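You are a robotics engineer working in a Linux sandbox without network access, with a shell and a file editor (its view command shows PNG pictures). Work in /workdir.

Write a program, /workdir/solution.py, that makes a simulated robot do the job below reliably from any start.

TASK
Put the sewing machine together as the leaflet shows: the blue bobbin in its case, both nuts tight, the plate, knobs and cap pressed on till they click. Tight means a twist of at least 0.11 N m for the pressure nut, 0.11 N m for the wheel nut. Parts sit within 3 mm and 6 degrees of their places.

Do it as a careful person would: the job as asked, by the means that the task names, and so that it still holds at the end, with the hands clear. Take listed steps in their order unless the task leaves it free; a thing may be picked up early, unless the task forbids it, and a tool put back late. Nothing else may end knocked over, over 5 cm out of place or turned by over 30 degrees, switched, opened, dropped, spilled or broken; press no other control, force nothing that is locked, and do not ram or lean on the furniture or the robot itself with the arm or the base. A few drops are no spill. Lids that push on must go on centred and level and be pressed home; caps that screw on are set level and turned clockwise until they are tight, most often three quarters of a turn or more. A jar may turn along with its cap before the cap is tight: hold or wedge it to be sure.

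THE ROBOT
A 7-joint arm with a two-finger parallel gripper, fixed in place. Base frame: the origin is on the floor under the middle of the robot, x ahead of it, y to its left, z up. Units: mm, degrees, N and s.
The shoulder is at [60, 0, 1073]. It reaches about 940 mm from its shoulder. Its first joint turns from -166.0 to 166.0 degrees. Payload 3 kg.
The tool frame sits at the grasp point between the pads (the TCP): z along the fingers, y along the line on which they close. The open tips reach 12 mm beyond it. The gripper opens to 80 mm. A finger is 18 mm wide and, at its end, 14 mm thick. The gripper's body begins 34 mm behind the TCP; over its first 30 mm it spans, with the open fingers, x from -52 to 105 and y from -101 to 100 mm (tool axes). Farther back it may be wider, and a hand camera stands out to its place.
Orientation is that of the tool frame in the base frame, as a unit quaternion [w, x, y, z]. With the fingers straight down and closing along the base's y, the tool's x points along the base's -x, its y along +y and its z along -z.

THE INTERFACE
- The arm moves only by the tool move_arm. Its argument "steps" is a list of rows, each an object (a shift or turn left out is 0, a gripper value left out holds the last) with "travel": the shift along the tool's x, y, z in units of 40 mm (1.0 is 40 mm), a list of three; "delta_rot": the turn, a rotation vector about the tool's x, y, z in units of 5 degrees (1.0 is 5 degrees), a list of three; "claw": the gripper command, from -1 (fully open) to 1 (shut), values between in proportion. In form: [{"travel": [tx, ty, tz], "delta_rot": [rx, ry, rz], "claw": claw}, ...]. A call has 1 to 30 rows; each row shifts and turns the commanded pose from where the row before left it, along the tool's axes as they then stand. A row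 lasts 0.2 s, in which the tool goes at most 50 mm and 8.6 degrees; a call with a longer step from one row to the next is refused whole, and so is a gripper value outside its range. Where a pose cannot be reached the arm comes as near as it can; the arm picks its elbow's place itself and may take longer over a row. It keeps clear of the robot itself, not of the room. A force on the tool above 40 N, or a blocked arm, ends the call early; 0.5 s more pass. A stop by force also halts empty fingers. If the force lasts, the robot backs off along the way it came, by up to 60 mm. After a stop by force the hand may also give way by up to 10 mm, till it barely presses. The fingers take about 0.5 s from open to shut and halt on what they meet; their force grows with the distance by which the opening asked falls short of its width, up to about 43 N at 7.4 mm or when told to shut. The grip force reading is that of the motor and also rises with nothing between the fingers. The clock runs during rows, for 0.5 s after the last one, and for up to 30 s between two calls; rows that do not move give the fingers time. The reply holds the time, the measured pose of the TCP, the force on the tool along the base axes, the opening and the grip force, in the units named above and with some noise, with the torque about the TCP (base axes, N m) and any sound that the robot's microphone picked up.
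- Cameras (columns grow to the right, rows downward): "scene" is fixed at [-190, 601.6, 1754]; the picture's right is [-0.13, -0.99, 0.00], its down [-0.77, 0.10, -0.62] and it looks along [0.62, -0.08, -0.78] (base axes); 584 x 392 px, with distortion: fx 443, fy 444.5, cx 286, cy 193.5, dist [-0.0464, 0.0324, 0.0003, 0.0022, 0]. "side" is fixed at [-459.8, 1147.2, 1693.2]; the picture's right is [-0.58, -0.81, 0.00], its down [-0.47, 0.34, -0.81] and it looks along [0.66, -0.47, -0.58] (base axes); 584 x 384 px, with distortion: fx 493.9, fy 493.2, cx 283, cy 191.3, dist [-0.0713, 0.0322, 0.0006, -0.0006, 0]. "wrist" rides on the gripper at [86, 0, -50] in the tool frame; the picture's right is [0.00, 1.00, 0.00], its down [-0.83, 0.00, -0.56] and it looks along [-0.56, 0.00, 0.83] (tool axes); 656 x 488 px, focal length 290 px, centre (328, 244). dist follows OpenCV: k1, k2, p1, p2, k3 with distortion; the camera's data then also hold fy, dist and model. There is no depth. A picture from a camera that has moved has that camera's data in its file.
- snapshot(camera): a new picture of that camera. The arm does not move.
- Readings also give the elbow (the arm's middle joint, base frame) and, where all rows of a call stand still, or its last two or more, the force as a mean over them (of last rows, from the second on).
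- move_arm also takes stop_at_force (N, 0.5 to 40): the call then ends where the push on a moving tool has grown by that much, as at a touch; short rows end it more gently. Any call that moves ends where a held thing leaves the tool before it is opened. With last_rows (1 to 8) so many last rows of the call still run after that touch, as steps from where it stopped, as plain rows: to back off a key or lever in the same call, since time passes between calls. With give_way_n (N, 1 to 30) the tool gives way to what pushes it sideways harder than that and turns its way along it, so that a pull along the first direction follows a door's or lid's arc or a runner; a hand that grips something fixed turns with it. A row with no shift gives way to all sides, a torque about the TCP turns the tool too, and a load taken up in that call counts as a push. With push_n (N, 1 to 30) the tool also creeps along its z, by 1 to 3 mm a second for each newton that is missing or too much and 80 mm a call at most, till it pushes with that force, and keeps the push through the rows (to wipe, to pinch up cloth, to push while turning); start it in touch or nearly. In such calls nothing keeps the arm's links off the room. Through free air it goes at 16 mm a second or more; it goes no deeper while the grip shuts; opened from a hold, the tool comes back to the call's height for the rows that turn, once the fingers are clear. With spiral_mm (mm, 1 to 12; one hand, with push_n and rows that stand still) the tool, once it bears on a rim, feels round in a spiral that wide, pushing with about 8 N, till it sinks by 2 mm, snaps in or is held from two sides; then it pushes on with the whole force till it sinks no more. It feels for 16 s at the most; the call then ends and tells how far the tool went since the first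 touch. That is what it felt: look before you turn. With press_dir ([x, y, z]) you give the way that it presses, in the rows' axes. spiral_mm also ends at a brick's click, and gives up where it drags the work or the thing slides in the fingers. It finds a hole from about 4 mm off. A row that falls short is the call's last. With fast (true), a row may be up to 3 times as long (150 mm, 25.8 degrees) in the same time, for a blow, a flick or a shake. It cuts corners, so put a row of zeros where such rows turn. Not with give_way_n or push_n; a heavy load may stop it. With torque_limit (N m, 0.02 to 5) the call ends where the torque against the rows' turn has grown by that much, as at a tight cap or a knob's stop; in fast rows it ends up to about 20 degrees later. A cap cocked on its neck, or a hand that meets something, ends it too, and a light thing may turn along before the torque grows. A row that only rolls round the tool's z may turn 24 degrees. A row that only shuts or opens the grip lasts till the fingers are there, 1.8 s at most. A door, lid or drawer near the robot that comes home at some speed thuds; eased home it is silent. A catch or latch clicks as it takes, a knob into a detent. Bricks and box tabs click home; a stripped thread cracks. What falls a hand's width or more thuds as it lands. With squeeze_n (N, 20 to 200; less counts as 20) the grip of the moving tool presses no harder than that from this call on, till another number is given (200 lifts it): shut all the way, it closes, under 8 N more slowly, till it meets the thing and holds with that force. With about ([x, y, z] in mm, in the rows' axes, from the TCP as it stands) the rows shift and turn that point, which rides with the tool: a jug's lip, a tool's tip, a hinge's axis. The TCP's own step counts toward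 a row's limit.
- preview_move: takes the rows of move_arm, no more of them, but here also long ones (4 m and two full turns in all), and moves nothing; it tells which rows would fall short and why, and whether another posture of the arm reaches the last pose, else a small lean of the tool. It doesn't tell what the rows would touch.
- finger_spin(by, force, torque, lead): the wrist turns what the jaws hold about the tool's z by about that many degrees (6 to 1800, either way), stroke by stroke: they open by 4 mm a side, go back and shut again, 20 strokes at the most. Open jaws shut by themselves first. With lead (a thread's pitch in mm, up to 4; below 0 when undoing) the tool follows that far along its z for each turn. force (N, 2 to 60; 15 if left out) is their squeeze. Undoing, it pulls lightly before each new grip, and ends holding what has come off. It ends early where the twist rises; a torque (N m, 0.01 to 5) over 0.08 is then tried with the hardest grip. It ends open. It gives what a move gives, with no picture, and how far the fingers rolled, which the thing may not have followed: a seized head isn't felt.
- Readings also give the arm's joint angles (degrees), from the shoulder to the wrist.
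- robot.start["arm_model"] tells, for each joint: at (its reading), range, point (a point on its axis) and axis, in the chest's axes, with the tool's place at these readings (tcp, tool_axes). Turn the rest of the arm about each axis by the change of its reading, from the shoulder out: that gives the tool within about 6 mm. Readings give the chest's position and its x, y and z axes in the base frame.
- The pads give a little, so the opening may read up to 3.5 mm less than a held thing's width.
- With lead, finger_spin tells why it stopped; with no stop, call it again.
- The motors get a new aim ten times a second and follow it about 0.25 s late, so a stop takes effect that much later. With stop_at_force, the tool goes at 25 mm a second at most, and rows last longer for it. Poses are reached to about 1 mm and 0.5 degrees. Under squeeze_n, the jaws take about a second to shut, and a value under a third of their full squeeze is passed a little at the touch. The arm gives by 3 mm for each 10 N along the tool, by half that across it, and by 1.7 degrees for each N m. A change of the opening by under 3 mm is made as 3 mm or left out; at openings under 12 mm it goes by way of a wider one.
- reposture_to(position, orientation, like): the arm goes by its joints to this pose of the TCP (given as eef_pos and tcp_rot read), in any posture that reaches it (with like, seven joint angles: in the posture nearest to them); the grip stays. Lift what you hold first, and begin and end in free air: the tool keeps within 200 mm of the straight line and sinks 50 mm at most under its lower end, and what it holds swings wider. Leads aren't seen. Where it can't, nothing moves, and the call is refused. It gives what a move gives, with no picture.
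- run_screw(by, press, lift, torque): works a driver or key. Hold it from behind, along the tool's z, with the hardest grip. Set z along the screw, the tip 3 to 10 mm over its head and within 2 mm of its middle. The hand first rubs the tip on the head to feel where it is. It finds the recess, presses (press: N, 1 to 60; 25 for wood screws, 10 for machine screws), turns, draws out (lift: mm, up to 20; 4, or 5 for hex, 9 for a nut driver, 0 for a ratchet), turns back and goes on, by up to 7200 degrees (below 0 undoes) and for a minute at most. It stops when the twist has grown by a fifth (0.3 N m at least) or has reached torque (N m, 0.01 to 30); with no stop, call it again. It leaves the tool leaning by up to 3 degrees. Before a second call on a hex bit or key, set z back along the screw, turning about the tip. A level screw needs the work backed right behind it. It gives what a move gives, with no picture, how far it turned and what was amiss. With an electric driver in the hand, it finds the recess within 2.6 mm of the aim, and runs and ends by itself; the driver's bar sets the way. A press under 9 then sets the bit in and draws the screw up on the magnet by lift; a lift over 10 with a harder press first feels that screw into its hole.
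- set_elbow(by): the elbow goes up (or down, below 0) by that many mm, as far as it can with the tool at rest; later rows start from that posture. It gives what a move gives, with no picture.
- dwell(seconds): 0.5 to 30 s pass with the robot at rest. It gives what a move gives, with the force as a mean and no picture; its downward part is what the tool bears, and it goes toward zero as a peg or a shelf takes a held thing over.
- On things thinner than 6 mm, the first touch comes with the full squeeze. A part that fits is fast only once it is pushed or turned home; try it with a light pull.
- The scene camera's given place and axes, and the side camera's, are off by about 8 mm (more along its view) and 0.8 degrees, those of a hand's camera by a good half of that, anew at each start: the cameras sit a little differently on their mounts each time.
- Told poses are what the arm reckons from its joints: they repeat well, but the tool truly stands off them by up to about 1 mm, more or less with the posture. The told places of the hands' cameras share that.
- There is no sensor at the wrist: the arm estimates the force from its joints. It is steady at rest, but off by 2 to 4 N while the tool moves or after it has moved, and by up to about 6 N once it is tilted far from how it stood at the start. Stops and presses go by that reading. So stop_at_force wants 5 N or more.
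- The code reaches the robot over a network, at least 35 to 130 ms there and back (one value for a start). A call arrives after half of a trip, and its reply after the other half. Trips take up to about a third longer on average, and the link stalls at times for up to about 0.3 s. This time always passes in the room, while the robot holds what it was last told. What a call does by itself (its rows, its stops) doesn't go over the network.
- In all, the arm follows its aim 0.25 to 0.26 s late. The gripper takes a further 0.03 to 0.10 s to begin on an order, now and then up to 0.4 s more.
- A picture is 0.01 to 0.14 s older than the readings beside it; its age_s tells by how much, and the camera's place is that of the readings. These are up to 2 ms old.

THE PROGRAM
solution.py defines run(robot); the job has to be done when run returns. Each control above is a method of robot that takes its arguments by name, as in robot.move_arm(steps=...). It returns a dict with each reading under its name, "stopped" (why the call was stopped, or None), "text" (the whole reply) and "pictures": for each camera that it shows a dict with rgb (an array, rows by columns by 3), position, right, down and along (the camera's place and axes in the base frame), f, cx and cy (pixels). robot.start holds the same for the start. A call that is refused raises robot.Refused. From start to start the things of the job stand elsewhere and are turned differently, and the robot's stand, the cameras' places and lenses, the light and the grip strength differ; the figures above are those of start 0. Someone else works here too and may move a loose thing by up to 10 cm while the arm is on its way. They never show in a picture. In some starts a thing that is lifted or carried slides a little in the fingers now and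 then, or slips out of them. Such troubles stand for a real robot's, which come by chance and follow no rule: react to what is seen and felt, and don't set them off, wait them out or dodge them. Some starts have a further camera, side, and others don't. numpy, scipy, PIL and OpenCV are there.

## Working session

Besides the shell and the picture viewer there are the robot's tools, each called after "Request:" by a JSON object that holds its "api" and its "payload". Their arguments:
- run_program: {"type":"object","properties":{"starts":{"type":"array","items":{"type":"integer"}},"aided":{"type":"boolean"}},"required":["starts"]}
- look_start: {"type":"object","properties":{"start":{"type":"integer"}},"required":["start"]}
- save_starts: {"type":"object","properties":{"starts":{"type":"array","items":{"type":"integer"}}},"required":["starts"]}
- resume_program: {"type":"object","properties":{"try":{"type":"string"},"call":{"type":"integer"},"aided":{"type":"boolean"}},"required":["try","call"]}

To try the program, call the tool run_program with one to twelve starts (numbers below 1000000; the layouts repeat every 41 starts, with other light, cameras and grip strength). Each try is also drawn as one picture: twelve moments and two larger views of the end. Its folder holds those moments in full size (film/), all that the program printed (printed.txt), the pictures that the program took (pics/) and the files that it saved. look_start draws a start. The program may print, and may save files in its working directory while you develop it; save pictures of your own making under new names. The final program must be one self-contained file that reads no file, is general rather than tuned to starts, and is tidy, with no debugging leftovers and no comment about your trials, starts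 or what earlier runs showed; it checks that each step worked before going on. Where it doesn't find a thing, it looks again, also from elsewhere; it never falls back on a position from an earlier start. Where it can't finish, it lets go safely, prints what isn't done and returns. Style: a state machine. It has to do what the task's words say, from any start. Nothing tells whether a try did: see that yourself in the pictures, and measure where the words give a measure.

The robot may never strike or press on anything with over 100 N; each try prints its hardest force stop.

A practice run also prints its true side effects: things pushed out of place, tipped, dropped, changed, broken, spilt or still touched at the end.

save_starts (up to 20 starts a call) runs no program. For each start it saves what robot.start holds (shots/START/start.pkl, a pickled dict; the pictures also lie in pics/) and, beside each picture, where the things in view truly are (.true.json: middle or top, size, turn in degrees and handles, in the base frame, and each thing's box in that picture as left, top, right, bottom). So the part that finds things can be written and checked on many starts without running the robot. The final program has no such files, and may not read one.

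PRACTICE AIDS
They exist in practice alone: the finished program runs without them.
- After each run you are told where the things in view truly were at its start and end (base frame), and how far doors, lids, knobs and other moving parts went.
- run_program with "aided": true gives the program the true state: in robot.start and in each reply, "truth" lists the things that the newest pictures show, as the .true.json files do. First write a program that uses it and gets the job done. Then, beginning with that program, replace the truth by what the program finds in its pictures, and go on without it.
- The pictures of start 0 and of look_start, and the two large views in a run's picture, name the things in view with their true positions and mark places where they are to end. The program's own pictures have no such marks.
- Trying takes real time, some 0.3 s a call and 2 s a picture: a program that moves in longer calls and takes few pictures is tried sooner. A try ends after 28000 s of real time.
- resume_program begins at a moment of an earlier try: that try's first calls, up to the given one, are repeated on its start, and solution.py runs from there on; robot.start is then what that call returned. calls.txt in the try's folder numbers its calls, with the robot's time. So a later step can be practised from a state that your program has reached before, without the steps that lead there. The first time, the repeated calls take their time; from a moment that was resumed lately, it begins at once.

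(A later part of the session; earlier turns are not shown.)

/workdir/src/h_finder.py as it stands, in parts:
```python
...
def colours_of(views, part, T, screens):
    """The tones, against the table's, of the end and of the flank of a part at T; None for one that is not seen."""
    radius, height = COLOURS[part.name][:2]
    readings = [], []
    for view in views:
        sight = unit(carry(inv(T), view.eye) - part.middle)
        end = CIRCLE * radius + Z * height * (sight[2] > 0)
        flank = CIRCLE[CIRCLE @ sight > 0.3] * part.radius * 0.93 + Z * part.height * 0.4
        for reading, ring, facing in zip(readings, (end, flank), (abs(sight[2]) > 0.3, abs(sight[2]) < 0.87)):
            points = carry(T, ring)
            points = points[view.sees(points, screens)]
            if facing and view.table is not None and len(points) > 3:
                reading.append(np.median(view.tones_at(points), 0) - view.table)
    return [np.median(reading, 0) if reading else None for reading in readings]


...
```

```bash
cd /workdir; cat src/g_outline.py src/i_plan.py
```

```text
# ---------------------------------------------------------------- fitting a part's outline

# Circles as radius, height and the side from which they are seen; then the flank's radius and heights.
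RINGS = {
    "bobbin case": ([(17.2, 15.7, "all"), (12.8, 16, "all"), (17.4, 1.5, "near")], (17.5, 2, 15)),
    "wound bobbin": ([(10.5, 11.4, "all"), (3, 11.5, "all"), (9.8, 0.8, "near")], (9.8, 1, 8)),
    "presser spring": ([(6.4, 19.2, "far"), (6.4, 0.8, "near")], (6.4, 1, 19)),
    "pressure nut": ([(11.4, 13.1, "far"), (10.6, 14, "near"), (3.3, 13.3, "all"), (11.4, 1, "near")], (11.4, 1, 13)),
    "stitch knob": ([(18.8, 20.2, "all"), (17.2, 22, "all")], (18.8, 1, 20)),
    "tension knob": ([(13.8, 18.2, "all"), (12.2, 20, "all")], (13.8, 1, 18)),
    "hand wheel": ([(43, 14, "all"), (16.2, 35.5, "all"), (6.3, 35.5, "all")], (16.2, 16, 35)),
    "wheel nut": ([(15.8, 15.2, "all"), (14, 17, "all")], (15.8, 1, 15)),
    "empty bobbin": ([(10.5, 11.4, "all"), (3, 11.5, "all"), (10.5, 0.3, "near")], None),
    "thread reel": ([(15.5, 43.8, "all"), (3.3, 44, "all"), (14.4, 2, "near")], (14.4, 3, 38)),
    "reel cap": ([(12.9, 13.2, "all"), (11.2, 15, "all"), (12.9, 0.5, "near")], (12.9, 1, 13)),
}
# The circles of those parts whose underside looks different, with heights as when upside down.
UNDERSIDES = {
    "bobbin case": [(17.4, 16, "all"), (17.4, 0.5, "near")],
    "pressure nut": [(11.4, 14, "all"), (3.3, 14, "all"), (11.4, 1, "near")],
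    "stitch knob": [(18.8, 22, "all"), (4.3, 22, "all"), (18.8, 2, "near")],
    "tension knob": [(13.8, 20, "all"), (4.3, 20, "all"), (13.8, 2, "near")],
    "hand wheel": [(52, 33, "all"), (43, 34, "all"), (6.3, 36, "all")],
    "wheel nut": [(15.8, 17, "all"), (6.3, 17, "all"), (15.8, 2, "near")],
    "reel cap": [(12.9, 15, "all"), (3.3, 15, "all"), (12.9, 2, "near")],
}


def outline(part, eye):
    """Points on the edges that an eye sees of a part, and the edges' directions, all in the part's frame."""
    if part is PLATE:
        t = np.linspace(-0.85, 0.85, 14)
        runs = [(lattice(30 * t, (-28, 28), (2.5,)), X), (lattice((-30, 30), 28 * t, (2.5,)), Y),
                (lattice((-4.5, 4.5), 13 * t[::2], (16,)), Y), (lattice(4.5 * t[::4], (-13, 13), (16,)), X)]
    else:
        rings, flank = RINGS[part.name]
        if eye[2] < part.height / 2:
            rings = [(radius, part.height - z, side) for radius, z, side in UNDERSIDES.get(part.name, rings)]
        runs = []
        for radius, z, side in rings:
            angle = np.linspace(0, 2 * np.pi, int(20 + 2.5 * radius), endpoint=False)
            out = np.column_stack([np.cos(angle), np.sin(angle), 0 * angle])
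            facing = out @ eye - radius
            out = out[{"all": np.full(len(out), True), "near": facing > 10, "far": facing < 20}[side]]
            runs.append((out * radius + Z * z, np.cross(Z, out)))
        away = norm(eye[:2])
        if flank and away > 2.5 * flank[0]:
            for side in (-1, 1):
                out = carry(turn(Z * side * np.degrees(np.arccos(flank[0] / away))), eye * (1, 1, 0)) / away
                runs.append((out * flank[0] + lattice((0,), (0,), np.arange(flank[1], flank[2], 2.0)), Z))
    return np.vstack([points for points, _ in runs]), np.vstack([points * 0 + along for points, along in runs])


def edge_scores(view, points, directions, frames):
    """For each frame, how well edges in the picture run along the outline, from 0 to 1."""
    axes, places = frames[:, :3, :3].transpose(0, 2, 1), frames[:, None, :3, 3]
    pixels = view.project(points @ axes + places)
    tx, ty = np.moveaxis(unit(view.project((points + directions * 0.2) @ axes + places) - pixels + 1e-9), -1, 0)
    xx, xy, yy = np.moveaxis(sample(view.slopes, pixels), -1, 0)
    along = tx * tx * xx + 2 * tx * ty * xy + ty * ty * yy
    across = np.sqrt(np.maximum(xx + yy - 3 * along, 0))
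    return (across / (across + 14)).mean(1)


def sights(views, part, T, solids):
    """Each view that shows enough of a part at T, with the points and directions of the outline that it shows."""
    for view in views:
        points, directions = outline(part, carry(inv(T), view.eye))
        seen = view.sees(carry(T, points), solids)
        if seen.sum() >= 12:
            yield view, points[seen], directions[seen]


def fit_outline(views, part, T, freedom, solids=(), step=1.0):
    """The pose near T at which a part's outline fits the views best, and how well: NaN if it is hidden.

    `freedom` tells how far to search along and about the part's x, y and z.
    """
    def changed(changes):
        frames = np.tile(np.eye(4), (len(changes), 1, 1))
        frames[:, :3, 3] = changes[:, :3] + part.middle
        frames[:, :3, :3] = Rotation.from_rotvec(changes[:, 3:], degrees=True).as_matrix()
        return T @ frames @ pose(-part.middle)

    freedom = np.array(freedom, float)
    steps = np.where(freedom > 0, step * np.repeat((1, 50 / max(part.radius, 14)), 3), 0)
    spans = [np.arange(-(far // by), far // by + 1) * by if by else (0.0,) for far, by in zip(freedom, steps)]
    best, found, score = np.zeros(6), T, np.nan
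    for _ in range(4):
        changes = best + lattice(*spans)
        frames = changed(changes)
        scores, weight = np.zeros(len(frames)), 0
        for view, points, directions in sights(views, part, found, solids):
            chunks = np.array_split(frames, len(frames) // 2000 + 1)
            scores += len(points) * np.concatenate([edge_scores(view, points, directions, chunk) for chunk in chunks])
            weight += len(points)
        if not weight:
            break
        best, found, score = changes[scores.argmax()], frames[scores.argmax()], scores.max() / weight
        steps = steps / 2.5
        spans = [np.arange(-2, 3) * by if by else (0.0,) for by in steps]
    return found, score


def level_freedom(part, T, reach, spin=8):
    """The freedom of a part that rests at T to slide on what it rests on."""
    if slant_of(T) == 90:
        return 0, reach, reach, spin, 0, 0
    return reach, reach, 0, 0, 0, spin * (part is PLATE)


# ---------------------------------------------------------------- planning grips

HOVER = 55.0        # over a grip on the table
STANDOFF = 40.0     # from where a part meets the machine
SLACK = 14.0        # by which the fingers open wider than a part
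CAMERA = np.array([86.0, 0, -50])
STROKES = (45, 30, 20)  # to either side, of a leaning hand that turns a nut
YAWS = np.arange(0, 360, 15)
FINE_YAWS = np.arange(0, 360, 5)
# The hand's lean and tilt, how far aside and ahead of the part it is, and how deep it takes it.
PLAIN_PINCHES = lattice((0, 15, 30, 45, 55), (0,), (0,), (0,), (16, 8))
TIGHT_PINCHES = lattice((0, 12, 15, 18, 21, 25, 30, 35, 40, 48), (0, 3, -3, 6, -6), (0, 13, -13, 25, -25), (0, -4), (10, 4))
# The hand's lean as it takes a fallen part, and how far it swings before setting it down.
RIGHTING = ((-30, 80), (50, -80), (-22, 74), (42, -74))


@dataclass
class Way:
    """Tool poses to go through; the arm travels to the first one in the posture `joints`."""
    cost: float
    track: np.ndarray
    joints: np.ndarray


@dataclass
class Grip:
    way: Way
    hold: np.ndarray    # the part in the tool's frame
    width: float
    opening: float
    mount: Way = None   # to its seat, if it can be mounted from this grip
    slant: float = 0.0  # at which it is otherwise to be set down


def is_axial(hold):
    """Whether a part is held along the tool's z."""
    return hold[2, 2] < -0.99


def on_its_axis(part, T):
    """Whether a part at T is on its post or over its seat."""
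    local = inv(part.seat) @ T
    return norm(local[:2, 3]) < 4 and local[2, 2] > 0.95


class Planner:
    """Knows where the parts are, and finds ways for the arm among them."""

    def __init__(self, arm):
        self.arm = arm
        self.loose = {}
        self.mounted = []

    def solids(self, but=None, margin=0):
        poses = {**self.loose, **{part: part.seat for part in self.mounted}}
        return [solid for part, T in poses.items() if part is not but for solid in solids_of(part, T, margin)]

    def obstacles(self, but=None):
        return MACHINE + ROOM + self.solids(but)

    def best_way(self, tracks, balls, obstacles, least=2.5, extra=0.0, near=None):
        """The easiest of the tracks (tracks x poses) on which the balls keep `least` from the obstacles, or None.

        `near` is the posture at the other end of a carry, which should be short.
        """
        tracks, room = np.array(tracks), np.full(len(tracks), np.inf)
        free = np.flatnonzero(self.arm.kinematics.within_reach(tracks).all(1))
        for tools in tracks.swapaxes(0, 1)[::-1]:
            if len(free):
                room[free] = np.min([room[free], tool_gap(tools[free], balls, obstacles), tool_gap(tools[free], HAND, [TABLE])], 0)
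                free = free[room[free] > least]
        if not len(free):
            return None
        index, q, cost = self.arm.kinematics.follow(tracks[free], obstacles + [TABLE])
        if not len(index):
            return None
        index = free[index]
        cost = cost + (np.maximum(15 - room[index], 0) / 6) ** 2 + np.broadcast_to(extra, len(tracks))[index]
        cost += np.abs(q - self.arm.joints).max(1) / 200 if near is None else np.abs(q - near).max(1) / 70
        return Way(cost.min(), tracks[index[cost.argmin()]], q[cost.argmin()])

    def table_way(self, T, hold, opening, yaws, obstacles, near=None):
        """Down to a part that rests at T, or is to rest there, with a view of it if that can be had."""
        goals = T @ np.array([turn(Z * yaw) for yaw in yaws]) @ inv(hold)
        tracks = np.array([pose(Z * height) for height in (HOVER, 25, 0)]) @ goals[:, None]
        eyes = tracks[..., :3, :3] @ CAMERA + tracks[..., :3, 3]
        hidden = np.any([solid.hides(T[:3, 3] + Z * 6, eyes) for solid in obstacles], 0)
        balls = np.vstack([HAND, fingers(opening) - (0, 0, 2, 0)])
        return self.best_way(tracks, balls, obstacles, extra=hidden @ (2.0, 0, 1.0), near=near)

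    def seat_way(self, part, hold, near=None):
        """Along a part's axis to its seat; best with no weight pulling it round between the pads."""
        stations = [(part.entry + STANDOFF, 0), (part.entry, 0), (part.rest if part.fixing == "drop" else 0, 0)]
        strokes = (0,)
        if part.fixing == "screw" and not is_axial(hold):
            strokes = STROKES
            stations += [(0, share) for share in (-0.5, -1, -0.5, 0, 0.5, 1)]
        yaws = (180,) if part in (CASE, BLUE_BOBBIN, PLATE) else YAWS
        tracks = np.array([[part.seat @ pose(Z * height) @ turn(Z * (yaw + share * stroke)) @ inv(hold)
                            for height, share in stations] for stroke in strokes for yaw in yaws])
        pull = (tracks[:, 0] @ hold)[:, 2, 0] ** 2 * (12 if part is WHEEL else 0.5)
        shortness = np.repeat(np.arange(len(strokes)) * 1.5, len(yaws))
        return self.best_way(tracks, HAND, self.obstacles(part), extra=shortness + pull, near=near)

    def direct_grip(self, part, T, obstacles):
        """The best grip from which a part that stands at T can be mounted, or None."""
        best, least = None, np.inf
        for rank, lean in enumerate(part.leans):
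            hold, opening = inv(grip_pose(part, lean)), part.width + SLACK
            mount = rank < least and self.seat_way(part, hold)
            way = mount and self.table_way(T, hold, opening, (0, 180) if part is PLATE else YAWS, obstacles, mount.joints)
            if way and way.cost + mount.cost + rank < least:
                best, least = Grip(way, hold, part.width, opening, mount), way.cost + mount.cost + rank
        return best

    def shifting_grip(self, part, T, obstacles):
        """A grip by which a part that rests at T can at least be taken to a handier place, or None."""
        slant, low = slant_of(T), part.tips if part in (PLATE, WHEEL) else 1.5
        place = T @ inv(resting(part, slant))
        best, least = None, np.inf
        for pinches, any_yaw, slack in ((PLAIN_PINCHES, YAWS, SLACK), (TIGHT_PINCHES, FINE_YAWS, 8)):
            for (order, (width, yaws, high)), pinched in product(enumerate(takes(part, slant, any_yaw)), pinches):
                lean, tilt, aside, ahead, depth = pinched
                opening = width + slack + 2 * abs(aside)
                rank = order ** 2 * 0.7 + lean / 30 + abs(tilt) / 10 + abs(aside) / 25 + abs(ahead) / 8 + 4 / depth
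                poses = rank < least and opening <= 80 and pinch(low, high, width, opening, *pinched)
                way = poses and self.table_way(place, inv(poses[0]), opening, yaws, obstacles)
                if way and way.cost + rank < least:
                    hold = inv(way.track[-1] @ inv(poses[0]) @ poses[1]) @ T
                    best, least = Grip(way, hold, width, opening, slant=slant), way.cost + rank
            if least < 7:
                break
        return best

    def righting_grip(self, part, T, obstacles):
        """A grip by which a part on its side or upside down can be turned a quarter nearer to upright, or None."""
        best, least = None, np.inf
        place = T @ inv(resting(part, slant_of(T)))
        for rank, (lean, swing) in enumerate(RIGHTING):
            slant = np.sign(swing) * slant_of(T)
            grip = turning_grip(part, slant + lean, (slant, slant - swing))
            yaws = YAWS if abs(slant) == 180 else (180 * (swing < 0),)
            way = self.table_way(place, inv(resting(part, slant) @ grip), part.width + SLACK, yaws, obstacles)
            if way and way.cost + rank < least:
                best, least = Grip(way, inv(grip), part.width, part.width + SLACK, slant=slant - swing), way.cost + rank
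        return best

    def seat_grip(self, part, T):
        """A grip on a part that is on its post but not yet fast, or None."""
        height = (inv(part.seat) @ T)[2, 3]
        for lean in part.leans if part.fixing != "drop" or height > part.rest - 1 else ():
            hold = inv(grip_pose(part, lean))
            mount = self.seat_way(part, hold)
            if mount:
                track = [pose(part.seat[:3, 2] * (stop - part.entry)) @ mount.track[1]
                         for stop in (part.entry + STANDOFF, height + 20, height)]
                return Grip(Way(mount.cost, np.array(track), mount.joints), hold, part.width, part.width + 8, mount)
        return None

    def best_grip(self, part, T, obstacles):
        """A grip that gets a part at T mounted, or nearer to upright."""
        return (self.righting_grip if slant_of(T) else self.direct_grip)(part, T, obstacles)

    def next_grip(self, part):
        """The grip that brings a loose part furthest toward its seat, or None."""
        T, obstacles = self.loose[part], self.obstacles(part)
        if on_its_axis(part, T):
            return self.seat_grip(part, T)
        if part in (PLATE, WHEEL) and slant_of(T):
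            return None
        grip = self.best_grip(part, T, obstacles) or self.shifting_grip(part, T, obstacles)
        if grip and grip.mount:
            grip.mount = self.seat_way(part, grip.hold, grip.way.joints)
        return grip

    def in_the_way(self, part):
        """The loose parts that keep the hand from this one."""
        fixed = MACHINE + ROOM + [solid for other in self.mounted for solid in solids_of(other, other.seat)]
        grip = self.shifting_grip(part, self.loose[part], fixed)
        return [other for other, T in self.loose.items() if grip and other is not part
                and tool_gap(grip.way.track, np.vstack([HAND, fingers(grip.opening)]), solids_of(other, T)).min() < 5]

    def shut_in_by_wheel(self):
        """The loose parts that will be hard to get at once the wheel is on."""
        wheel = solids_of(WHEEL, WHEEL.seat) + solids_of(WHEEL_NUT, WHEEL_NUT.seat)
        return [part for part, T in self.loose.items() if part is not WHEEL and norm(T[:2, 3] - WHEEL.seat[:2, 3]) < 260
                and not self.best_grip(part, T, MACHINE + ROOM + wheel)]

    def free_spots(self, part):
        """Places on the table for a part, the handiest first, and away from the part that is due."""
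        due = next(other for other in PARTS if other not in self.mounted)
        crowd = self.obstacles(part) + (solids_of(due, self.loose[due], 70) if due in self.loose else [])
        spots = lattice(np.arange(-420, 421, 20), np.arange(TABLE_FRONT + 45 + part.radius, 1, 15), (10,))
        room = np.min([solid.distance(spots) for solid in crowd], 0) - part.radius
        reach, far = (norm((spots - point)[:, :2], axis=1) for point in (self.arm.kinematics.shoulder, self.arm.aim[:3, 3]))
        safety = np.minimum(room, 60) + np.minimum(spots[:, 1] - TABLE_FRONT, 90) / 2
        score = np.where(room > 20, safety - np.abs(reach - 520) / 8 - far / 8, -np.inf)
        while np.isfinite(score.max()):
            spot = spots[score.argmax()]
            score[norm(spots - spot, axis=1) < 55] = -np.inf
            yield spot * (1, 1, 0)

    def handy_place(self, part, hold, grip):
        """A way to set a held part down where it is easy to take."""
        obstacles = self.obstacles(part)
        later = obstacles + solids_of(WHEEL, WHEEL.seat) * (PARTS.index(part) > PARTS.index(WHEEL))
        hold, settled = hold @ inv(resting(part, grip.slant)), resting(part, abs(90 * round(grip.slant / 90)))
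        turns = [YAWS]
        if part is PLATE or slant_of(settled) == 90:
            turns = [(yaw,) for yaw in range(0, 360, 30)]
        best, least = None, np.inf
        for count, spot in enumerate(self.free_spots(part)):
            for yaws in turns:
                way = self.table_way(pose(spot), hold, grip.width + SLACK, yaws, obstacles, self.arm.joints)
                again = way and self.best_grip(part, way.track[-1] @ hold @ turn(Z * 180 * (grip.slant < 0)) @ settled, later)
                if again and way.cost / 2 + again.way.cost < least:
                    best, least = way, way.cost / 2 + again.way.cost
            if least < 5 + count:
                break
        if not best:
            raise Trouble("there is no free place to set it down")
        return best
```

```bash
cd /workdir; sed -n 1,290p src/j_job.py
```

```text
# ---------------------------------------------------------------- the job

# Where the camera stands, what it looks at, and which way is up in its picture.
OVERVIEW = (0, -120, 540), (0, -30, 0), (0, -1, 0)
FRONT_LEFT = (-110, -215, 340), (-30, -20, 60), (0, 1, 0)
FRONT_RIGHT = (130, -215, 340), (40, -20, 60), (0, 1, 0)
WHEEL_END = (280, -120, 350), (200, 0, 200), (0, 1, 0)
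SURVEY = (
    ((-190, -110, 420), (-170, -30, 0), (-1, -0.3, 0)),
    FRONT_LEFT,
    FRONT_RIGHT,
    ((220, -100, 420), (190, -20, 0), (1, -0.3, 0)),
    ((30, -10, 440), (10, -20, 0), (0, 1, 0)),
    ((20, -200, 340), (20, -60, 55), (0, -1, 0)),
)
BEHIND = (
    ((-160, 110, 430), (-120, 120, 0), (0, 1, 0)),
    ((180, 110, 430), (160, 120, 0), (0, 1, 0)),
)
SWINGS = (30, -30, 0, 60, -60)  # of the first joint, to look for the machine
TOUCH = 8.0         # N, clear of the noise in the force reading
PRESS = 33.0        # N, at most, to make a part click
TIGHT = 0.18        # N m, with a margin over what the task asks
TIGHT_ENOUGH = 0.14  # N m, once a nut has had more turns than its thread is long
SEATED = 3.5        # mm over its seat that a picture may show a part which is felt to be home
ATTEMPTS = 10       # for one part, before the job is given up


class Job:
    """The state machine: each state is a method that returns the next state, or None at the end."""

    def __init__(self, robot):
        self.robot = robot
        self.arm = Arm(robot)
        self.calibration = self.arm.calibration
        self.plan = Planner(self.arm)
        self.located = False    # whether the arm works in the machine's frame
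        self.surveyed = []      # the views of the survey
        self.part = None        # the part being worked on
        self.grip = None
        self.hold = None        # its pose in the tool's frame, while it hangs in the fingers
        self.line = None        # its seat, turned and shifted to where it is being put on
        self.caught = False     # whether a thread or a click has taken it
        self.refuge = None      # a free pose to back off to, while the hand is close to something
        self.fastened = set()
        self.last_seen = {}
        self.attempts = Counter()

    def run(self):
        state = self.find_machine
        while state:
            try:
                state = state()
            except (Trouble, self.robot.Refused) as trouble:
                state = self.after_setback(trouble)

    def after_setback(self, trouble):
        print(f"{self.part.name if self.part else 'machine'}: {trouble}")
        self.attempts[self.part] += 1
        return self.give_up if self.attempts[self.part] > ATTEMPTS + 3 else self.back_off

    # ------------------------------------------------------------ what is known

    @property
    def to_do(self):
        return [part for part in PARTS if part not in self.plan.mounted]

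    @property
    def missing(self):
        return [part for part in self.to_do if part not in self.plan.loose]

    @property
    def screens(self):
        return SCREENS + self.plan.solids(but=self.part)

    def holding(self):
        return self.hold is not None and -4 < self.arm.opening - self.grip.width < 2

    def keep_hold(self):
        if not self.holding():
            raise Trouble("it is not in the fingers")

    def height(self):
        """How far the held part is over its seat."""
        return (inv(self.line) @ self.arm.tool @ self.hold)[2, 3]

    def over_seat(self, height, angle=0.0):
        """The tool pose that has the held part on its axis, that high and turned by that angle."""
        return self.line @ pose(Z * height) @ turn(Z * angle) @ inv(self.hold)

    def line_up(self, tool):
        """Take the line along which the part goes on from where it is at this tool pose."""
        local = inv(self.part.seat) @ tool @ self.hold
        self.line = self.part.seat @ pose(local[:3, 3] * (1, 1, 0)) @ turn(Z * np.degrees(np.arctan2(local[1, 0], local[0, 0])))

    def take_off_map(self, part):
        T = self.plan.loose.pop(part)
        self.last_seen[part] = T[:3, 3]
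        return T

    def forget_the_moved(self, view):
        """Drop from the map the parts on the table whose places the view shows bare."""
        for part, T in list(self.plan.loose.items()):
            middle = carry(T, part.middle)
            ring = middle * (1, 1, 0) + CIRCLE * 0.6 * min(part.radius, 25, 5 + part.height / 2)
            points = np.vstack([ring + Z * 2, ring + Z * min(2 * middle[2], 20)])
            odd = oddness([view], points, SCREENS + self.plan.solids(but=part))
            if not supports(middle, BED_HEIGHT, 0) and middle[2] < BED_HEIGHT and (odd < 0.5).mean() > 0.7:
                self.take_off_map(part)

    # ------------------------------------------------------------ looking

    def snap(self):
        self.arm.send([{}])
        picture = self.robot.snapshot(camera="wrist")["pictures"]["wrist"]
        return self.calibration.settle(View(picture, self.arm.reading), self.arm.origin)

    def look(self, eye, target, up):
        """A list with the view from this outlook; empty if the camera cannot get there."""
        rolls = np.array([0, 20, -20, 45, -45, 90, -90, 180])
        ahead = unit(np.subtract(target, eye))
        tracks = [[self.calibration.tool_for(eye, target, carry(turn(ahead * roll), up))] for roll in rolls]
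        way = self.plan.best_way(tracks, np.vstack([HAND, fingers(80)]), self.plan.obstacles() + [TABLE], 20, np.abs(rolls) / 12)
        if not way:
            return []
        self.travel(way)
        view = self.snap()
        view.earlier = next((earlier for earlier in self.surveyed if norm(earlier.eye - view.eye) < 15), None)
        return [view]

    def look_round(self, target, facing=Z):
        """Up to three close views of a place that faces that way, from well apart."""
        views, screens = [], SCREENS + self.plan.solids()
        bearings = sorted(CIRCLE[::2], key=lambda out: out @ (target - self.arm.kinematics.shoulder))
        for away, out in product((190, 270, 380), bearings):
            sight = unit(out + Z * 1.3)
            eye = target + sight * away
            fresh = len(views) < 3 and sight @ facing > 0.1 and all(unit(view.eye - target) @ sight < 0.8 for view in views)
            if fresh and not any(solid.hides(eye, target + sight * 15) for solid in screens):
                views += self.look(eye, target, out)
        return views

    def examine(self, place, radius):
        """Look closely at something that is not on the map, and put it there if it is one of the parts."""
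        views = self.look_round(place + Z * 8)
        score, part, T = identify(views, place, radius, self.to_do, self.missing, SCREENS + self.plan.solids())
        if score > 0.29:
            self.plan.loose[part] = T

    def check_between_fingers(self, T):
        """See that the part is still at T and, if it is a bobbin, that it is the right one of the two."""
        part, view = self.part, self.snap()
        here, nearby = (fit_outline([view], part, T, level_freedom(part, T, reach, 0), self.screens)[1] for reach in (3, 12))
        if here < max(0.12, 0.55 * nearby):
            raise Trouble("it is not between the fingers")
        seen = part in (BLUE_BOBBIN, EMPTY_BOBBIN) and not on_its_axis(part, T) and which_bobbin(view, T, self.screens)
        if seen and seen is not part:
            if seen in self.plan.loose:
                self.plan.loose[part] = self.plan.loose[seen]
            if seen in self.to_do:
                self.plan.loose[seen] = T
            raise Trouble(f"the {seen.name} was taken for it")

    def in_seat(self, part, views, highest):
        """How far over its seat the views that face a part show it, or None if they do not."""
        views = [view for view in views if carry(inv(part.seat), view.eye)[2] > part.height]
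        T, score = fit_outline(views, part, part.seat @ pose(Z * highest / 2), (1, 1, highest / 2 + 4, 0, 0, 0))
        height = (inv(part.seat) @ T)[2, 3]
        return height if height > -2.7 and score > (0.52 if part is BLUE_BOBBIN else 0.36) else None

    # ------------------------------------------------------------ small moves

    def travel(self, way):
        self.arm.travel(way.track[0], way.joints, self.plan.obstacles() + [TABLE])

    def slide(self, *goals, **options):
        """A move on which nothing should be met."""
        stopped = self.arm.glide(*goals, **options)
        if stopped:
            raise Trouble(f"a move was stopped: {stopped}")

    def feel(self, goal, pace=2):
        """Move on until something is really touched; one stop by force may be noise."""
        for _ in range(5):
            before = self.arm.tool[:3, 3]
            stopped = self.arm.glide(goal, pace=pace, stop_at_force=TOUCH)
            if not stopped or norm(self.arm.tool[:3, 3] - before) < 1.2 or self.arm.opening < 3:
                return
            pace = 2

    def feel_for_hole(self):
        along = -self.part.seat[:3, 2] @ self.arm.tool[:3, :3]
        self.arm.send([{}] * 3, push_n=10, spiral_mm=4, press_dir=along.tolist())
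        self.arm.aim = self.arm.tool
        self.keep_hold()
        self.line_up(self.arm.tool)

    def swing(self, height, start, reach):
        """Follow a nut's thread from the angle `start` to -reach, then open and swing back to +reach; the torque met."""
        seat, torques, angles = self.part.seat, [], np.linspace(start, -reach, 13)[1:]
        heights = np.maximum(height - (start - angles) / 360 * PITCHES[self.part], -0.3)
        for leg in np.split(np.array([self.over_seat(*station) for station in zip(heights, angles)]), 3):
            self.slide(*leg, swing=8)
            lever = (self.arm.tool[:3, 3] - seat[:3, 3]) / 1000
            torques.append((self.arm.torque + np.cross(lever, self.arm.force)) @ seat[:3, 2])
        self.arm.open_to(self.part.width + 8)
        self.slide(*[self.over_seat(heights[-1], angle) for angle in np.linspace(-reach, reach, 13)[1:]], swing=8)
        return np.mean(torques)

    def let_go(self, room):
        self.arm.open_to(self.grip.width + room)
        self.hold = None
        self.arm.unload()

    def retreat(self):
        if self.refuge is not None:
            self.slide(self.refuge, pace=10)
            self.refuge = None

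    # ------------------------------------------------------------ states: finding things

    def spot(self, views):
        """The machine's rough pose in the base frame."""
        shoulder = carry(self.arm.origin, self.arm.kinematics.shoulder)
        score, origin = max((spot_machine(view, shoulder) for view in views), key=lambda spot: spot[0], default=(0, None))
        if score < 0.4:
            raise Trouble("it is not seen")
        return origin

    def find_machine(self):
        """Spot the machine in the first pictures; after a setback, swing the arm aside and take new ones."""
        pictures = self.robot.start["pictures"]
        if self.attempts[None] > len(SWINGS):
            return self.report
        if self.attempts[None]:
            q = np.array([SWINGS[self.attempts[None] - 1], *self.robot.start["joint angles"][1:]])
            self.arm.travel(self.arm.kinematics.forward(q)[0], q, self.plan.obstacles() if self.located else [])
            pictures = {camera: self.robot.snapshot(camera=camera)["pictures"][camera] for camera in pictures}
        self.arm.work_in(self.spot(map(View, pictures.values())))
        self.located = True
        return self.survey

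    def survey(self):
        """Measure the camera's mount and the machine's pose, and map the parts round it."""
        self.calibration.error = self.calibration.error * 0
        views = self.look(*OVERVIEW)
        rough = self.spot([self.calibration.settle(view, np.eye(4)) for view in views])
        self.arm.work_in(calibrate(views, self.calibration, rough))
        for outlook in SURVEY:
            views += self.look(*outlook)
        self.arm.work_in(calibrate(views, self.calibration, self.arm.origin))
        self.plan.loose, self.surveyed = find_parts(views, self.to_do, SCREENS), views
        return self.search

    def search(self):
        """Look for the parts that are not on the map, first round the place where one was last seen."""
        if not self.missing:
            return self.choose
        near = self.last_seen.get(self.missing[0], np.zeros(3)) * (1, 1, 0)
        toward = carry(turn(Z * self.arm.dice.normal(0, 15)), unit((self.arm.kinematics.shoulder - near) * (1, 1, 0)))
        nearby = [(near + carry(turn(Z * angle), toward) * 130 + Z * 340, near, -toward) for angle in (0, 80, -80)]
        views, examined = [], []
        for outlooks in (nearby, (OVERVIEW, *SURVEY), BEHIND):
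            for view in (view for outlook in outlooks for view in self.look(*outlook)):
                views.append(view)
                self.forget_the_moved(view)
            found = suspects(views, self.missing, SCREENS + self.plan.solids(margin=5))
            for place, radius in [one for one in found if all(norm(one[0] - other) > 10 for other in examined)][:len(self.missing) + 2]:
                examined.append(place)
                self.examine(place, radius)
                if not self.missing:
                    return self.choose
        return self.choose

    def search_seat(self):
        """If the part was let go or lost at its seat, see whether it is there."""
        part = self.part
        if part in self.missing and part in self.last_seen and norm(carry(inv(part.seat), self.last_seen[part])[:2]) < 60:
            views = self.look_round(carry(part.seat, Z * (part.height + 8)), facing=part.seat[:3, 2])
            height = self.in_seat(part, views, part.entry)
            if height is not None and height < SEATED and (part in self.fastened or part.fixing in ("drop", "slide")):
                self.plan.mounted.append(part)
            elif height is not None:
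                self.plan.loose[part] = part.seat @ pose(Z * height)
        return self.search

    def choose(self):
        """The next part of the leaflet and the grip to take it by, or a part that has to be moved first."""
```

```bash
cd /workdir; sed -n 291,560p src/j_job.py
```

```text
        if not self.to_do or self.attempts[self.to_do[0]] > ATTEMPTS:
            return self.finish
        self.part = self.to_do[0]
        if self.part in self.missing:
            self.attempts[self.part] += 2
            raise Trouble("it is not found")
        if self.part is WHEEL and self.choose_aside(self.plan.shut_in_by_wheel()):
            return self.approach
        self.grip = self.plan.next_grip(self.part)
        if self.grip or self.choose_aside(self.plan.in_the_way(self.part)):
            return self.approach
        self.take_off_map(self.part)
        self.attempts[self.part] += 2
        raise Trouble("the hand cannot get at it")

    def choose_aside(self, parts):
        """Choose the first of the parts that can be taken, to move it out of the way."""
        for part in parts:
            grip = self.attempts[part] < ATTEMPTS / 2 and self.plan.shifting_grip(part, self.plan.loose[part], self.plan.obstacles(part))
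            if grip:
                self.part, self.grip = part, grip
                return True
        return False

    # ------------------------------------------------------------ states: taking a part

    def approach(self):
        part, grip, expected = self.part, self.grip, self.plan.loose[self.part]
        self.travel(grip.way)
        self.arm.open_to(grip.opening)
        view = self.snap()
        self.forget_the_moved(view)
        freedom = (0, 0, 2, 0, 0, 0) if on_its_axis(part, expected) else level_freedom(part, expected, 7)
        T, score = fit_outline([view], part, expected, freedom, self.screens)
        if score < 0.22 and part in self.plan.loose:
            self.take_off_map(part)
        if part in self.missing:
            raise Trouble("it is no longer where it was")
        self.plan.loose[part] = T
        grip.way.track = T @ inv(expected) @ grip.way.track
        return self.grasp

    def grasp(self):
        self.refuge, above, goal = self.grip.way.track
        self.slide(above, pace=15)
        self.feel(goal, pace=5)
        part, T = self.part, self.take_off_map(self.part)
        if (self.arm.tool[:3, 3] - goal[:3, 3]) @ unit(above[:3, 3] - goal[:3, 3]) > 2:
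            raise Trouble("the fingers met something on their way to it")
        self.check_between_fingers(T)
        self.arm.shut()
        self.hold, self.caught = self.grip.hold, False
        if slant_of(T) == 90:
            self.grip.width = max(self.arm.opening, min(part.height, 2 * part.radius))
        self.keep_hold()
        self.arm.load, self.arm.lever = balls_of(part, self.hold), np.cross(Y, self.hold[:3, 2]) * (part is WHEEL)
        if on_its_axis(part, T):
            self.line_up(goal)
            return self.insert
        return self.lift

    def lift(self):
        self.slide(self.refuge, pace=8)
        self.refuge = None
        self.keep_hold()
        return self.bring if self.grip.mount else self.set_down

    def set_down(self):
        """Put the held part on a free place from which it is easy to take."""
        self.attempts[self.part] += 1
        way = self.plan.handy_place(self.part, self.hold, self.grip)
        self.travel(way)
        self.keep_hold()
        self.refuge, above, goal = way.track
        self.slide(above, pace=10)
        self.feel(pose(Z * -6) @ goal)
        self.keep_hold()
        self.let_go(SLACK)
        self.last_seen[self.part] = goal[:3, 3]
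        self.retreat()
        return self.search

    # ------------------------------------------------------------ states: mounting it

    def bring(self):
        self.travel(self.grip.mount)
        self.keep_hold()
        self.line_up(self.grip.mount.track[0])
        return self.aim

    def aim(self):
        """See whether the part has slid or swung between the pads, and bring it before its seat."""
        part, view = self.part, self.snap()
        expected, level = view.tool @ self.hold, abs(part.seat[2, 2]) < 0.5
        _, as_taken = fit_outline([view], part, expected, (1, 0, 1, 0, 0, 0))
        T, score = fit_outline([view], part, expected, (7 * level, 0, 10, 0, 9 * level, 0), step=1.2)
        if score > as_taken + (0.07 if level else -0.01):
            self.hold = between(self.hold, inv(view.tool) @ T, 0.8 if level else 1)
        slid = inv(self.grip.hold) @ self.hold
        if max(score, as_taken) < 0.17:
            raise Trouble("it does not sit right in the fingers")
        if part.fixing == "screw" and max(abs(slid[0, 3]), abs(slid[2, 3]) / 2, norm(turn_of(slid)) / 2) > 2:
            raise Trouble("it has slid too far in the fingers to be turned")
        self.refuge = self.over_seat(part.entry + STANDOFF)
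        self.slide(self.over_seat(part.entry + 7), pace=12)
        return self.insert

    def insert(self):
        part = self.part
        self.arm.sounds.clear()
        for attempt in range(3):
            if attempt:
                self.feel_for_hole()
            self.feel(self.over_seat(part.rest if part.fixing == "drop" else min(part.rest, self.height()) - 5))
            self.keep_hold()
            if self.height() < part.rest + 3:
                return {"click": self.press, "screw": self.screw}.get(part.fixing, self.release)
        raise Trouble(f"it stops {self.height() - part.rest:.0f} mm short")

    def clicked(self):
        """Whether the last sound of a catch was that of one taking."""
        return [sound for sound in self.arm.sounds if sound in ("snap", "pop")][-1:] == ["snap"]

    def press(self):
        for attempt in range(3):
            if attempt:
                self.slide(self.over_seat(self.height() + 4), pace=2)
                self.feel(self.over_seat(-6))
                self.feel_for_hole()
            if not self.clicked():
                self.arm.glide(self.over_seat(self.height() - 14), pace=1, stop_at_force=PRESS)
            self.caught = self.clicked()
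            self.slide(self.over_seat(self.height()), pace=2)
            if self.clicked():
                self.fastened.add(self.part)
                return self.release
            self.keep_hold()
        raise Trouble("it does not click")

    def screw(self):
        self.slide(self.over_seat(self.height() - 0.7), pace=1)
        self.caught = True
        return self.spin if is_axial(self.grip.hold) else self.stroke

    def spin(self):
        """Run the nut down with the wrist, till the twist asked for is met twice in a row near the thread's end."""
        pitch, height, posture = PITCHES[self.part], self.height(), self.arm.joints
        thread = min(height, self.part.rest) / pitch
        top, bottom = self.over_seat(height + 0.7), self.over_seat(max(height + 0.7 - self.part.rest, 0))
        turns, stops = 0.0, 0
        for _ in range(14):
            reply = self.robot.finger_spin(by=540, force=15, torque=TIGHT if turns < thread + 3 else TIGHT_ENOUGH, lead=pitch)
            turns += reply["fingers rolled"] / 360
            stops = stops + 1 if "twist" in str(self.arm.note(reply)) and turns > thread - 2 else 0
            self.arm.aim = self.arm.tool
            if self.arm.opening < self.part.width + 5 or np.abs(self.arm.joints - posture)[:6].max() > 40:
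                raise Trouble("the arm has wound itself up")
            self.arm.reposture(between(top, bottom, min(turns / max(thread, 1), 1)), posture)
            if stops == 2:
                self.fastened.add(self.part)
                return self.release
        raise Trouble("it does not come tight")

    def stroke(self):
        """Turn the nut by swinging a leaning hand round it: lightly down the thread, then with a firm grip.

        The motion itself shows in the torque reading, so each firm stroke is weighed against one with open fingers.
        """
        reach = norm(turn_of(inv(self.grip.mount.track[2]) @ self.grip.mount.track[-1]))
        top, step = self.height() - 0.7, reach / 180 * PITCHES[self.part]
        self.swing(top, 0, reach)
        posture, twists = self.arm.joints, []

        def again(height, squeeze=None):
            self.arm.reposture(self.over_seat(height, reach), posture)
            if squeeze:
                self.arm.shut(squeeze)
                self.keep_hold()
            return self.swing(height, reach, reach)

        for height in np.arange(top - step / 2, 0, -step):
            again(height, squeeze=24)
        for _ in range(24):
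            twists.append(again(0, squeeze=36) - again(0))
            if len(twists) >= 4 and np.mean(twists[-4:]) > TIGHT_ENOUGH:
                self.slide(*[self.over_seat(0, angle) for angle in np.linspace(reach, 0, 7)[1:]])
                self.fastened.add(self.part)
                return self.release
        raise Trouble("it does not come tight")

    def release(self):
        self.let_go(5 if self.part.fixing == "drop" else 8)
        self.last_seen[self.part] = self.part.seat[:3, 3]
        self.refuge = pose(self.part.seat[:3, 2] * (self.part.entry + STANDOFF)) @ self.arm.aim
        self.retreat()
        return self.verify

    def verify(self):
        """See that the part sits in its place, and whether the machine has shifted."""
        part = self.part
        self.plan.loose[part] = part.seat
        views = [self.snap()]
        self.arm.open_to(60)
        if part in (WHEEL, WHEEL_NUT):
            views += self.look(*WHEEL_END)
        views += self.look(*(FRONT_LEFT if part.seat[0, 3] < 50 else FRONT_RIGHT))
        self.take_off_map(part)
        shift = machine_in(views[-1])
        if shift is not None and norm(carry(shift, DIAMONDS) - DIAMONDS, axis=1).max() > 1:
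            self.plan.loose = {other: inv(shift) @ T for other, T in self.plan.loose.items()}
            self.arm.work_in(self.arm.origin @ shift)
            views = [self.calibration.settle(view, self.arm.origin) for view in views]
        self.forget_the_moved(views[-1])
        height = self.in_seat(part, views, 4)
        if height is None or height > SEATED:
            raise Trouble("it is not seen in its place")
        self.plan.mounted.append(part)
        print(f"{part.name}: in place")
        return self.search

    # ------------------------------------------------------------ states: setbacks and the end

    def back_off(self):
        """Get clear, with the part if it is still free in the fingers."""
        if self.holding() and not self.caught:
            self.retreat()
            return self.set_down
        if self.hold is not None:
            self.last_seen[self.part] = self.arm.tool[:3, 3]
            self.let_go(8)
        self.retreat()
        return self.search_seat if self.part else self.find_machine

    def give_up(self):
        """Lower what the hand still holds till it rests on something, let go, and lift the hand."""
        with suppress(Trouble, self.robot.Refused):
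            if self.holding() and not self.caught:
                self.refuge = self.arm.aim
                self.feel(pose(-Z * self.arm.aim[2, 3]) @ self.arm.aim)
            if self.hold is not None:
                self.let_go(8)
            self.retreat()
        return self.report

    def finish(self):
        self.look(*OVERVIEW)
        return self.report

    def report(self):
        print("Not done: " + ", ".join(part.name for part in self.to_do) if self.to_do else "The machine is put together.")


def run(robot):
    Job(robot).run()
```

```bash
cd /workdir; cat dev/lib.py | head -40; nproc; free -g; sed -i 's/abs(sight\[2\]) < 0.87/abs(sight[2]) < 0.8/' src/h_finder.py; ls -d runs/03[0-5]_* | xargs -P 4 -n 3 python3 dev/b3.py 2>&1 | sort
```

```text
import glob as _g, sys, pickle, json, time
for _f in sorted(_g.glob('/workdir/src/[a-y]_*.py')): exec(compile(open(_f).read(),_f,'exec'))
sys.path.insert(0,'/workdir/dev'); from mont import mont
exec(open('/workdir/dev/truthlay.py').read())
np.set_printoptions(suppress=True,precision=2,linewidth=200)
class Lazy:
    def __init__(s,run,D,lens): s.run=run; s.D=D; s.lens=lens; s.log=D['log']; s.files=sorted((f for f in _g.glob(f'/workdir/runs/{run}/pics/*_wrist.png') if '/000_' not in f),key=lambda f:int(f.split('/')[-1].split('_')[0]))
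    def __len__(s): return len(s.log)
    def __getitem__(s,k):
        if isinstance(k,slice): return [s[i] for i in range(len(s))[k]]
        l=s.log[k]; pic=dict(l['pic'])
        if not isinstance(pic.get('rgb'),np.ndarray): pic['rgb']=cv2.imread(s.files[l['shot']-1])[...,::-1]
        v=s.lens.settle(View(pic,l['reading']),s.D['origin']); v.name=l['name']; v.log=l; v.k=k; return v
def load(run):
    D=pickle.load(open(f'/workdir/runs/{run}/log.pkl','rb'))
    lens=Calibration.__new__(Calibration); lens.kinematics=Kinematics(D['start'],np.eye(4)); lens.mount=D['mount']; lens.error=D['error']
    return D,lens,Lazy(run,D,lens)
BY={p.name:p for p in PARTS}
def u8(x): return np.clip(x,0,255).astype(np.uint8)
def crop(v,P,half,size=300):
    c=v.project(P); r=half*290/norm(P-v.eye); g=np.linspace(-r,r,size); gx,gy=np.meshgrid(g,g)
    im=u8(cv2.remap(v.rgb,(gx+c[0]).astype(np.float32),(gy+c[1]).astype(np.float32),cv2.INTER_CUBIC))
    return im,(lambda uv:(uv-c+r)*(size-1)/(2*r))
def show(v,p,T,solids=(),size=300,zoom=1.4):
    im,f=crop(v,carry(T,Z*p.height/2),max(p.radius,p.height/2)*zoom+3,size)
    pts,_=outline(p,carry(inv(T),v.eye)); W=carry(T,pts); W=W[v.sees(W,solids)]
    for u in f(v.project(W)): cv2.circle(im,(int(round(u[0])),int(round(u[1]))),1,(255,0,255),-1)
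    return im
def truth_of(D,first=True):
    th={}
    for l in D['log']:
        if first and l['name']!='survey': continue
        for t in l.get('truth') or []: th[t['name']]=t
    out={}
    for p in PARTS:
        if p.name in th:
            t=th[p.name]; T=inv(D['origin'])@pose(t['centre'])@turn(Z*t['yaw']); T[2,3]=0; out[p]=T
    return out
2
               total        used        free      shared  buff/cache   available
Mem:               3           0           3           0           0           3
Swap:              0           0           0
```

```bash
cd /workdir; ls runs | grep -E '^03[0-5]_' | OMP_NUM_THREADS=1 xargs -P 2 -n 6 python3 dev/b3.py 2>&1 | sort
```

```text
start16 ['0.27 reel cap', '0.46 wound bobbin'] low wheel nut 0.46 
start18 ['0.29 empty bobbin', '0.29 wheel nut'] low wheel nut 0.46 
start19 ['0.43 cover plate', '0.45 reel cap'] low wheel nut 0.46 
start2 ['0.47 reel cap', '0.53 empty bobbin'] low cover plate 0.53 
start20 ['0.17 wheel nut', '0.32 presser spring'] low wheel nut 0.43 
start21 ['0.25 reel cap', '0.44 presser spring'] low wheel nut 0.45 
start22 ['0.28 reel cap', '0.38 empty bobbin'] low presser spring 0.45 
start26 ['0.41 reel cap', '0.5 cover plate'] low cover plate 0.5 
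start28 ['0.48 reel cap', '0.49 cover plate'] low cover plate 0.45 
start30 ['0.1 empty bobbin', '0.28 reel cap'] low cover plate 0.45 
start31 ['0.21 empty bobbin', '0.33 reel cap'] low wheel nut 0.43 
start32 ['0.0 empty bobbin', '0.42 reel cap'] low cover plate 0.51 
start32 ['0.0 empty bobbin', '0.43 reel cap'] low cover plate 0.5 WRONG
start33 ['0.18 empty bobbin', '0.2 reel cap'] low cover plate 0.38 
start34 ['0.25 empty bobbin', '0.52 reel cap'] low wheel nut 0.57 
start35 ['0.0 empty bobbin', '0.49 reel cap'] low cover plate 0.53 WRONG
start36 ['0.15 reel cap', '0.19 cover plate'] low wheel nut 0.41 
start37 ['0.32 empty bobbin', '0.34 cover plate'] low wheel nut 0.4 
start38 ['0.27 empty bobbin', '0.36 reel cap'] low wheel nut 0.46 
start45 ['0.36 empty bobbin', '0.43 reel cap'] low wheel nut 0.48 
start46 ['0.41 reel cap', '0.49 empty bobbin'] low wheel nut 0.48 
start47 ['0.14 wound bobbin', '0.2 wheel nut'] low wheel nut 0.45 
start48 ['0.26 presser spring', '0.32 reel cap'] low wheel nut 0.36 
start50 ['0.34 empty bobbin', '0.41 cover plate'] low cover plate 0.41 
start51 ['0.47 reel cap', '0.51 empty bobbin'] low cover plate 0.49 
start53 ['0.41 cover plate', '0.43 reel cap'] low cover plate 0.48 
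start58 ['0.42 reel cap', '0.53 wound bobbin'] low wound bobbin 0.59 
start64 ['0.38 reel cap', '0.42 cover plate'] low wheel nut 0.41 
start8 ['0.32 empty bobbin', '0.32 wheel nut'] low wheel nut 0.38 
start8 ['0.33 empty bobbin', '0.34 presser spring'] low wheel nut 0.39 
start82 ['0.0 empty bobbin', '0.38 reel cap'] low wheel nut 0.5 
start84 ['0.23 reel cap', '0.32 cover plate'] low cover plate 0.43 
start85 ['0.37 cover plate', '0.37 wheel nut'] low wheel nut 0.4 
```

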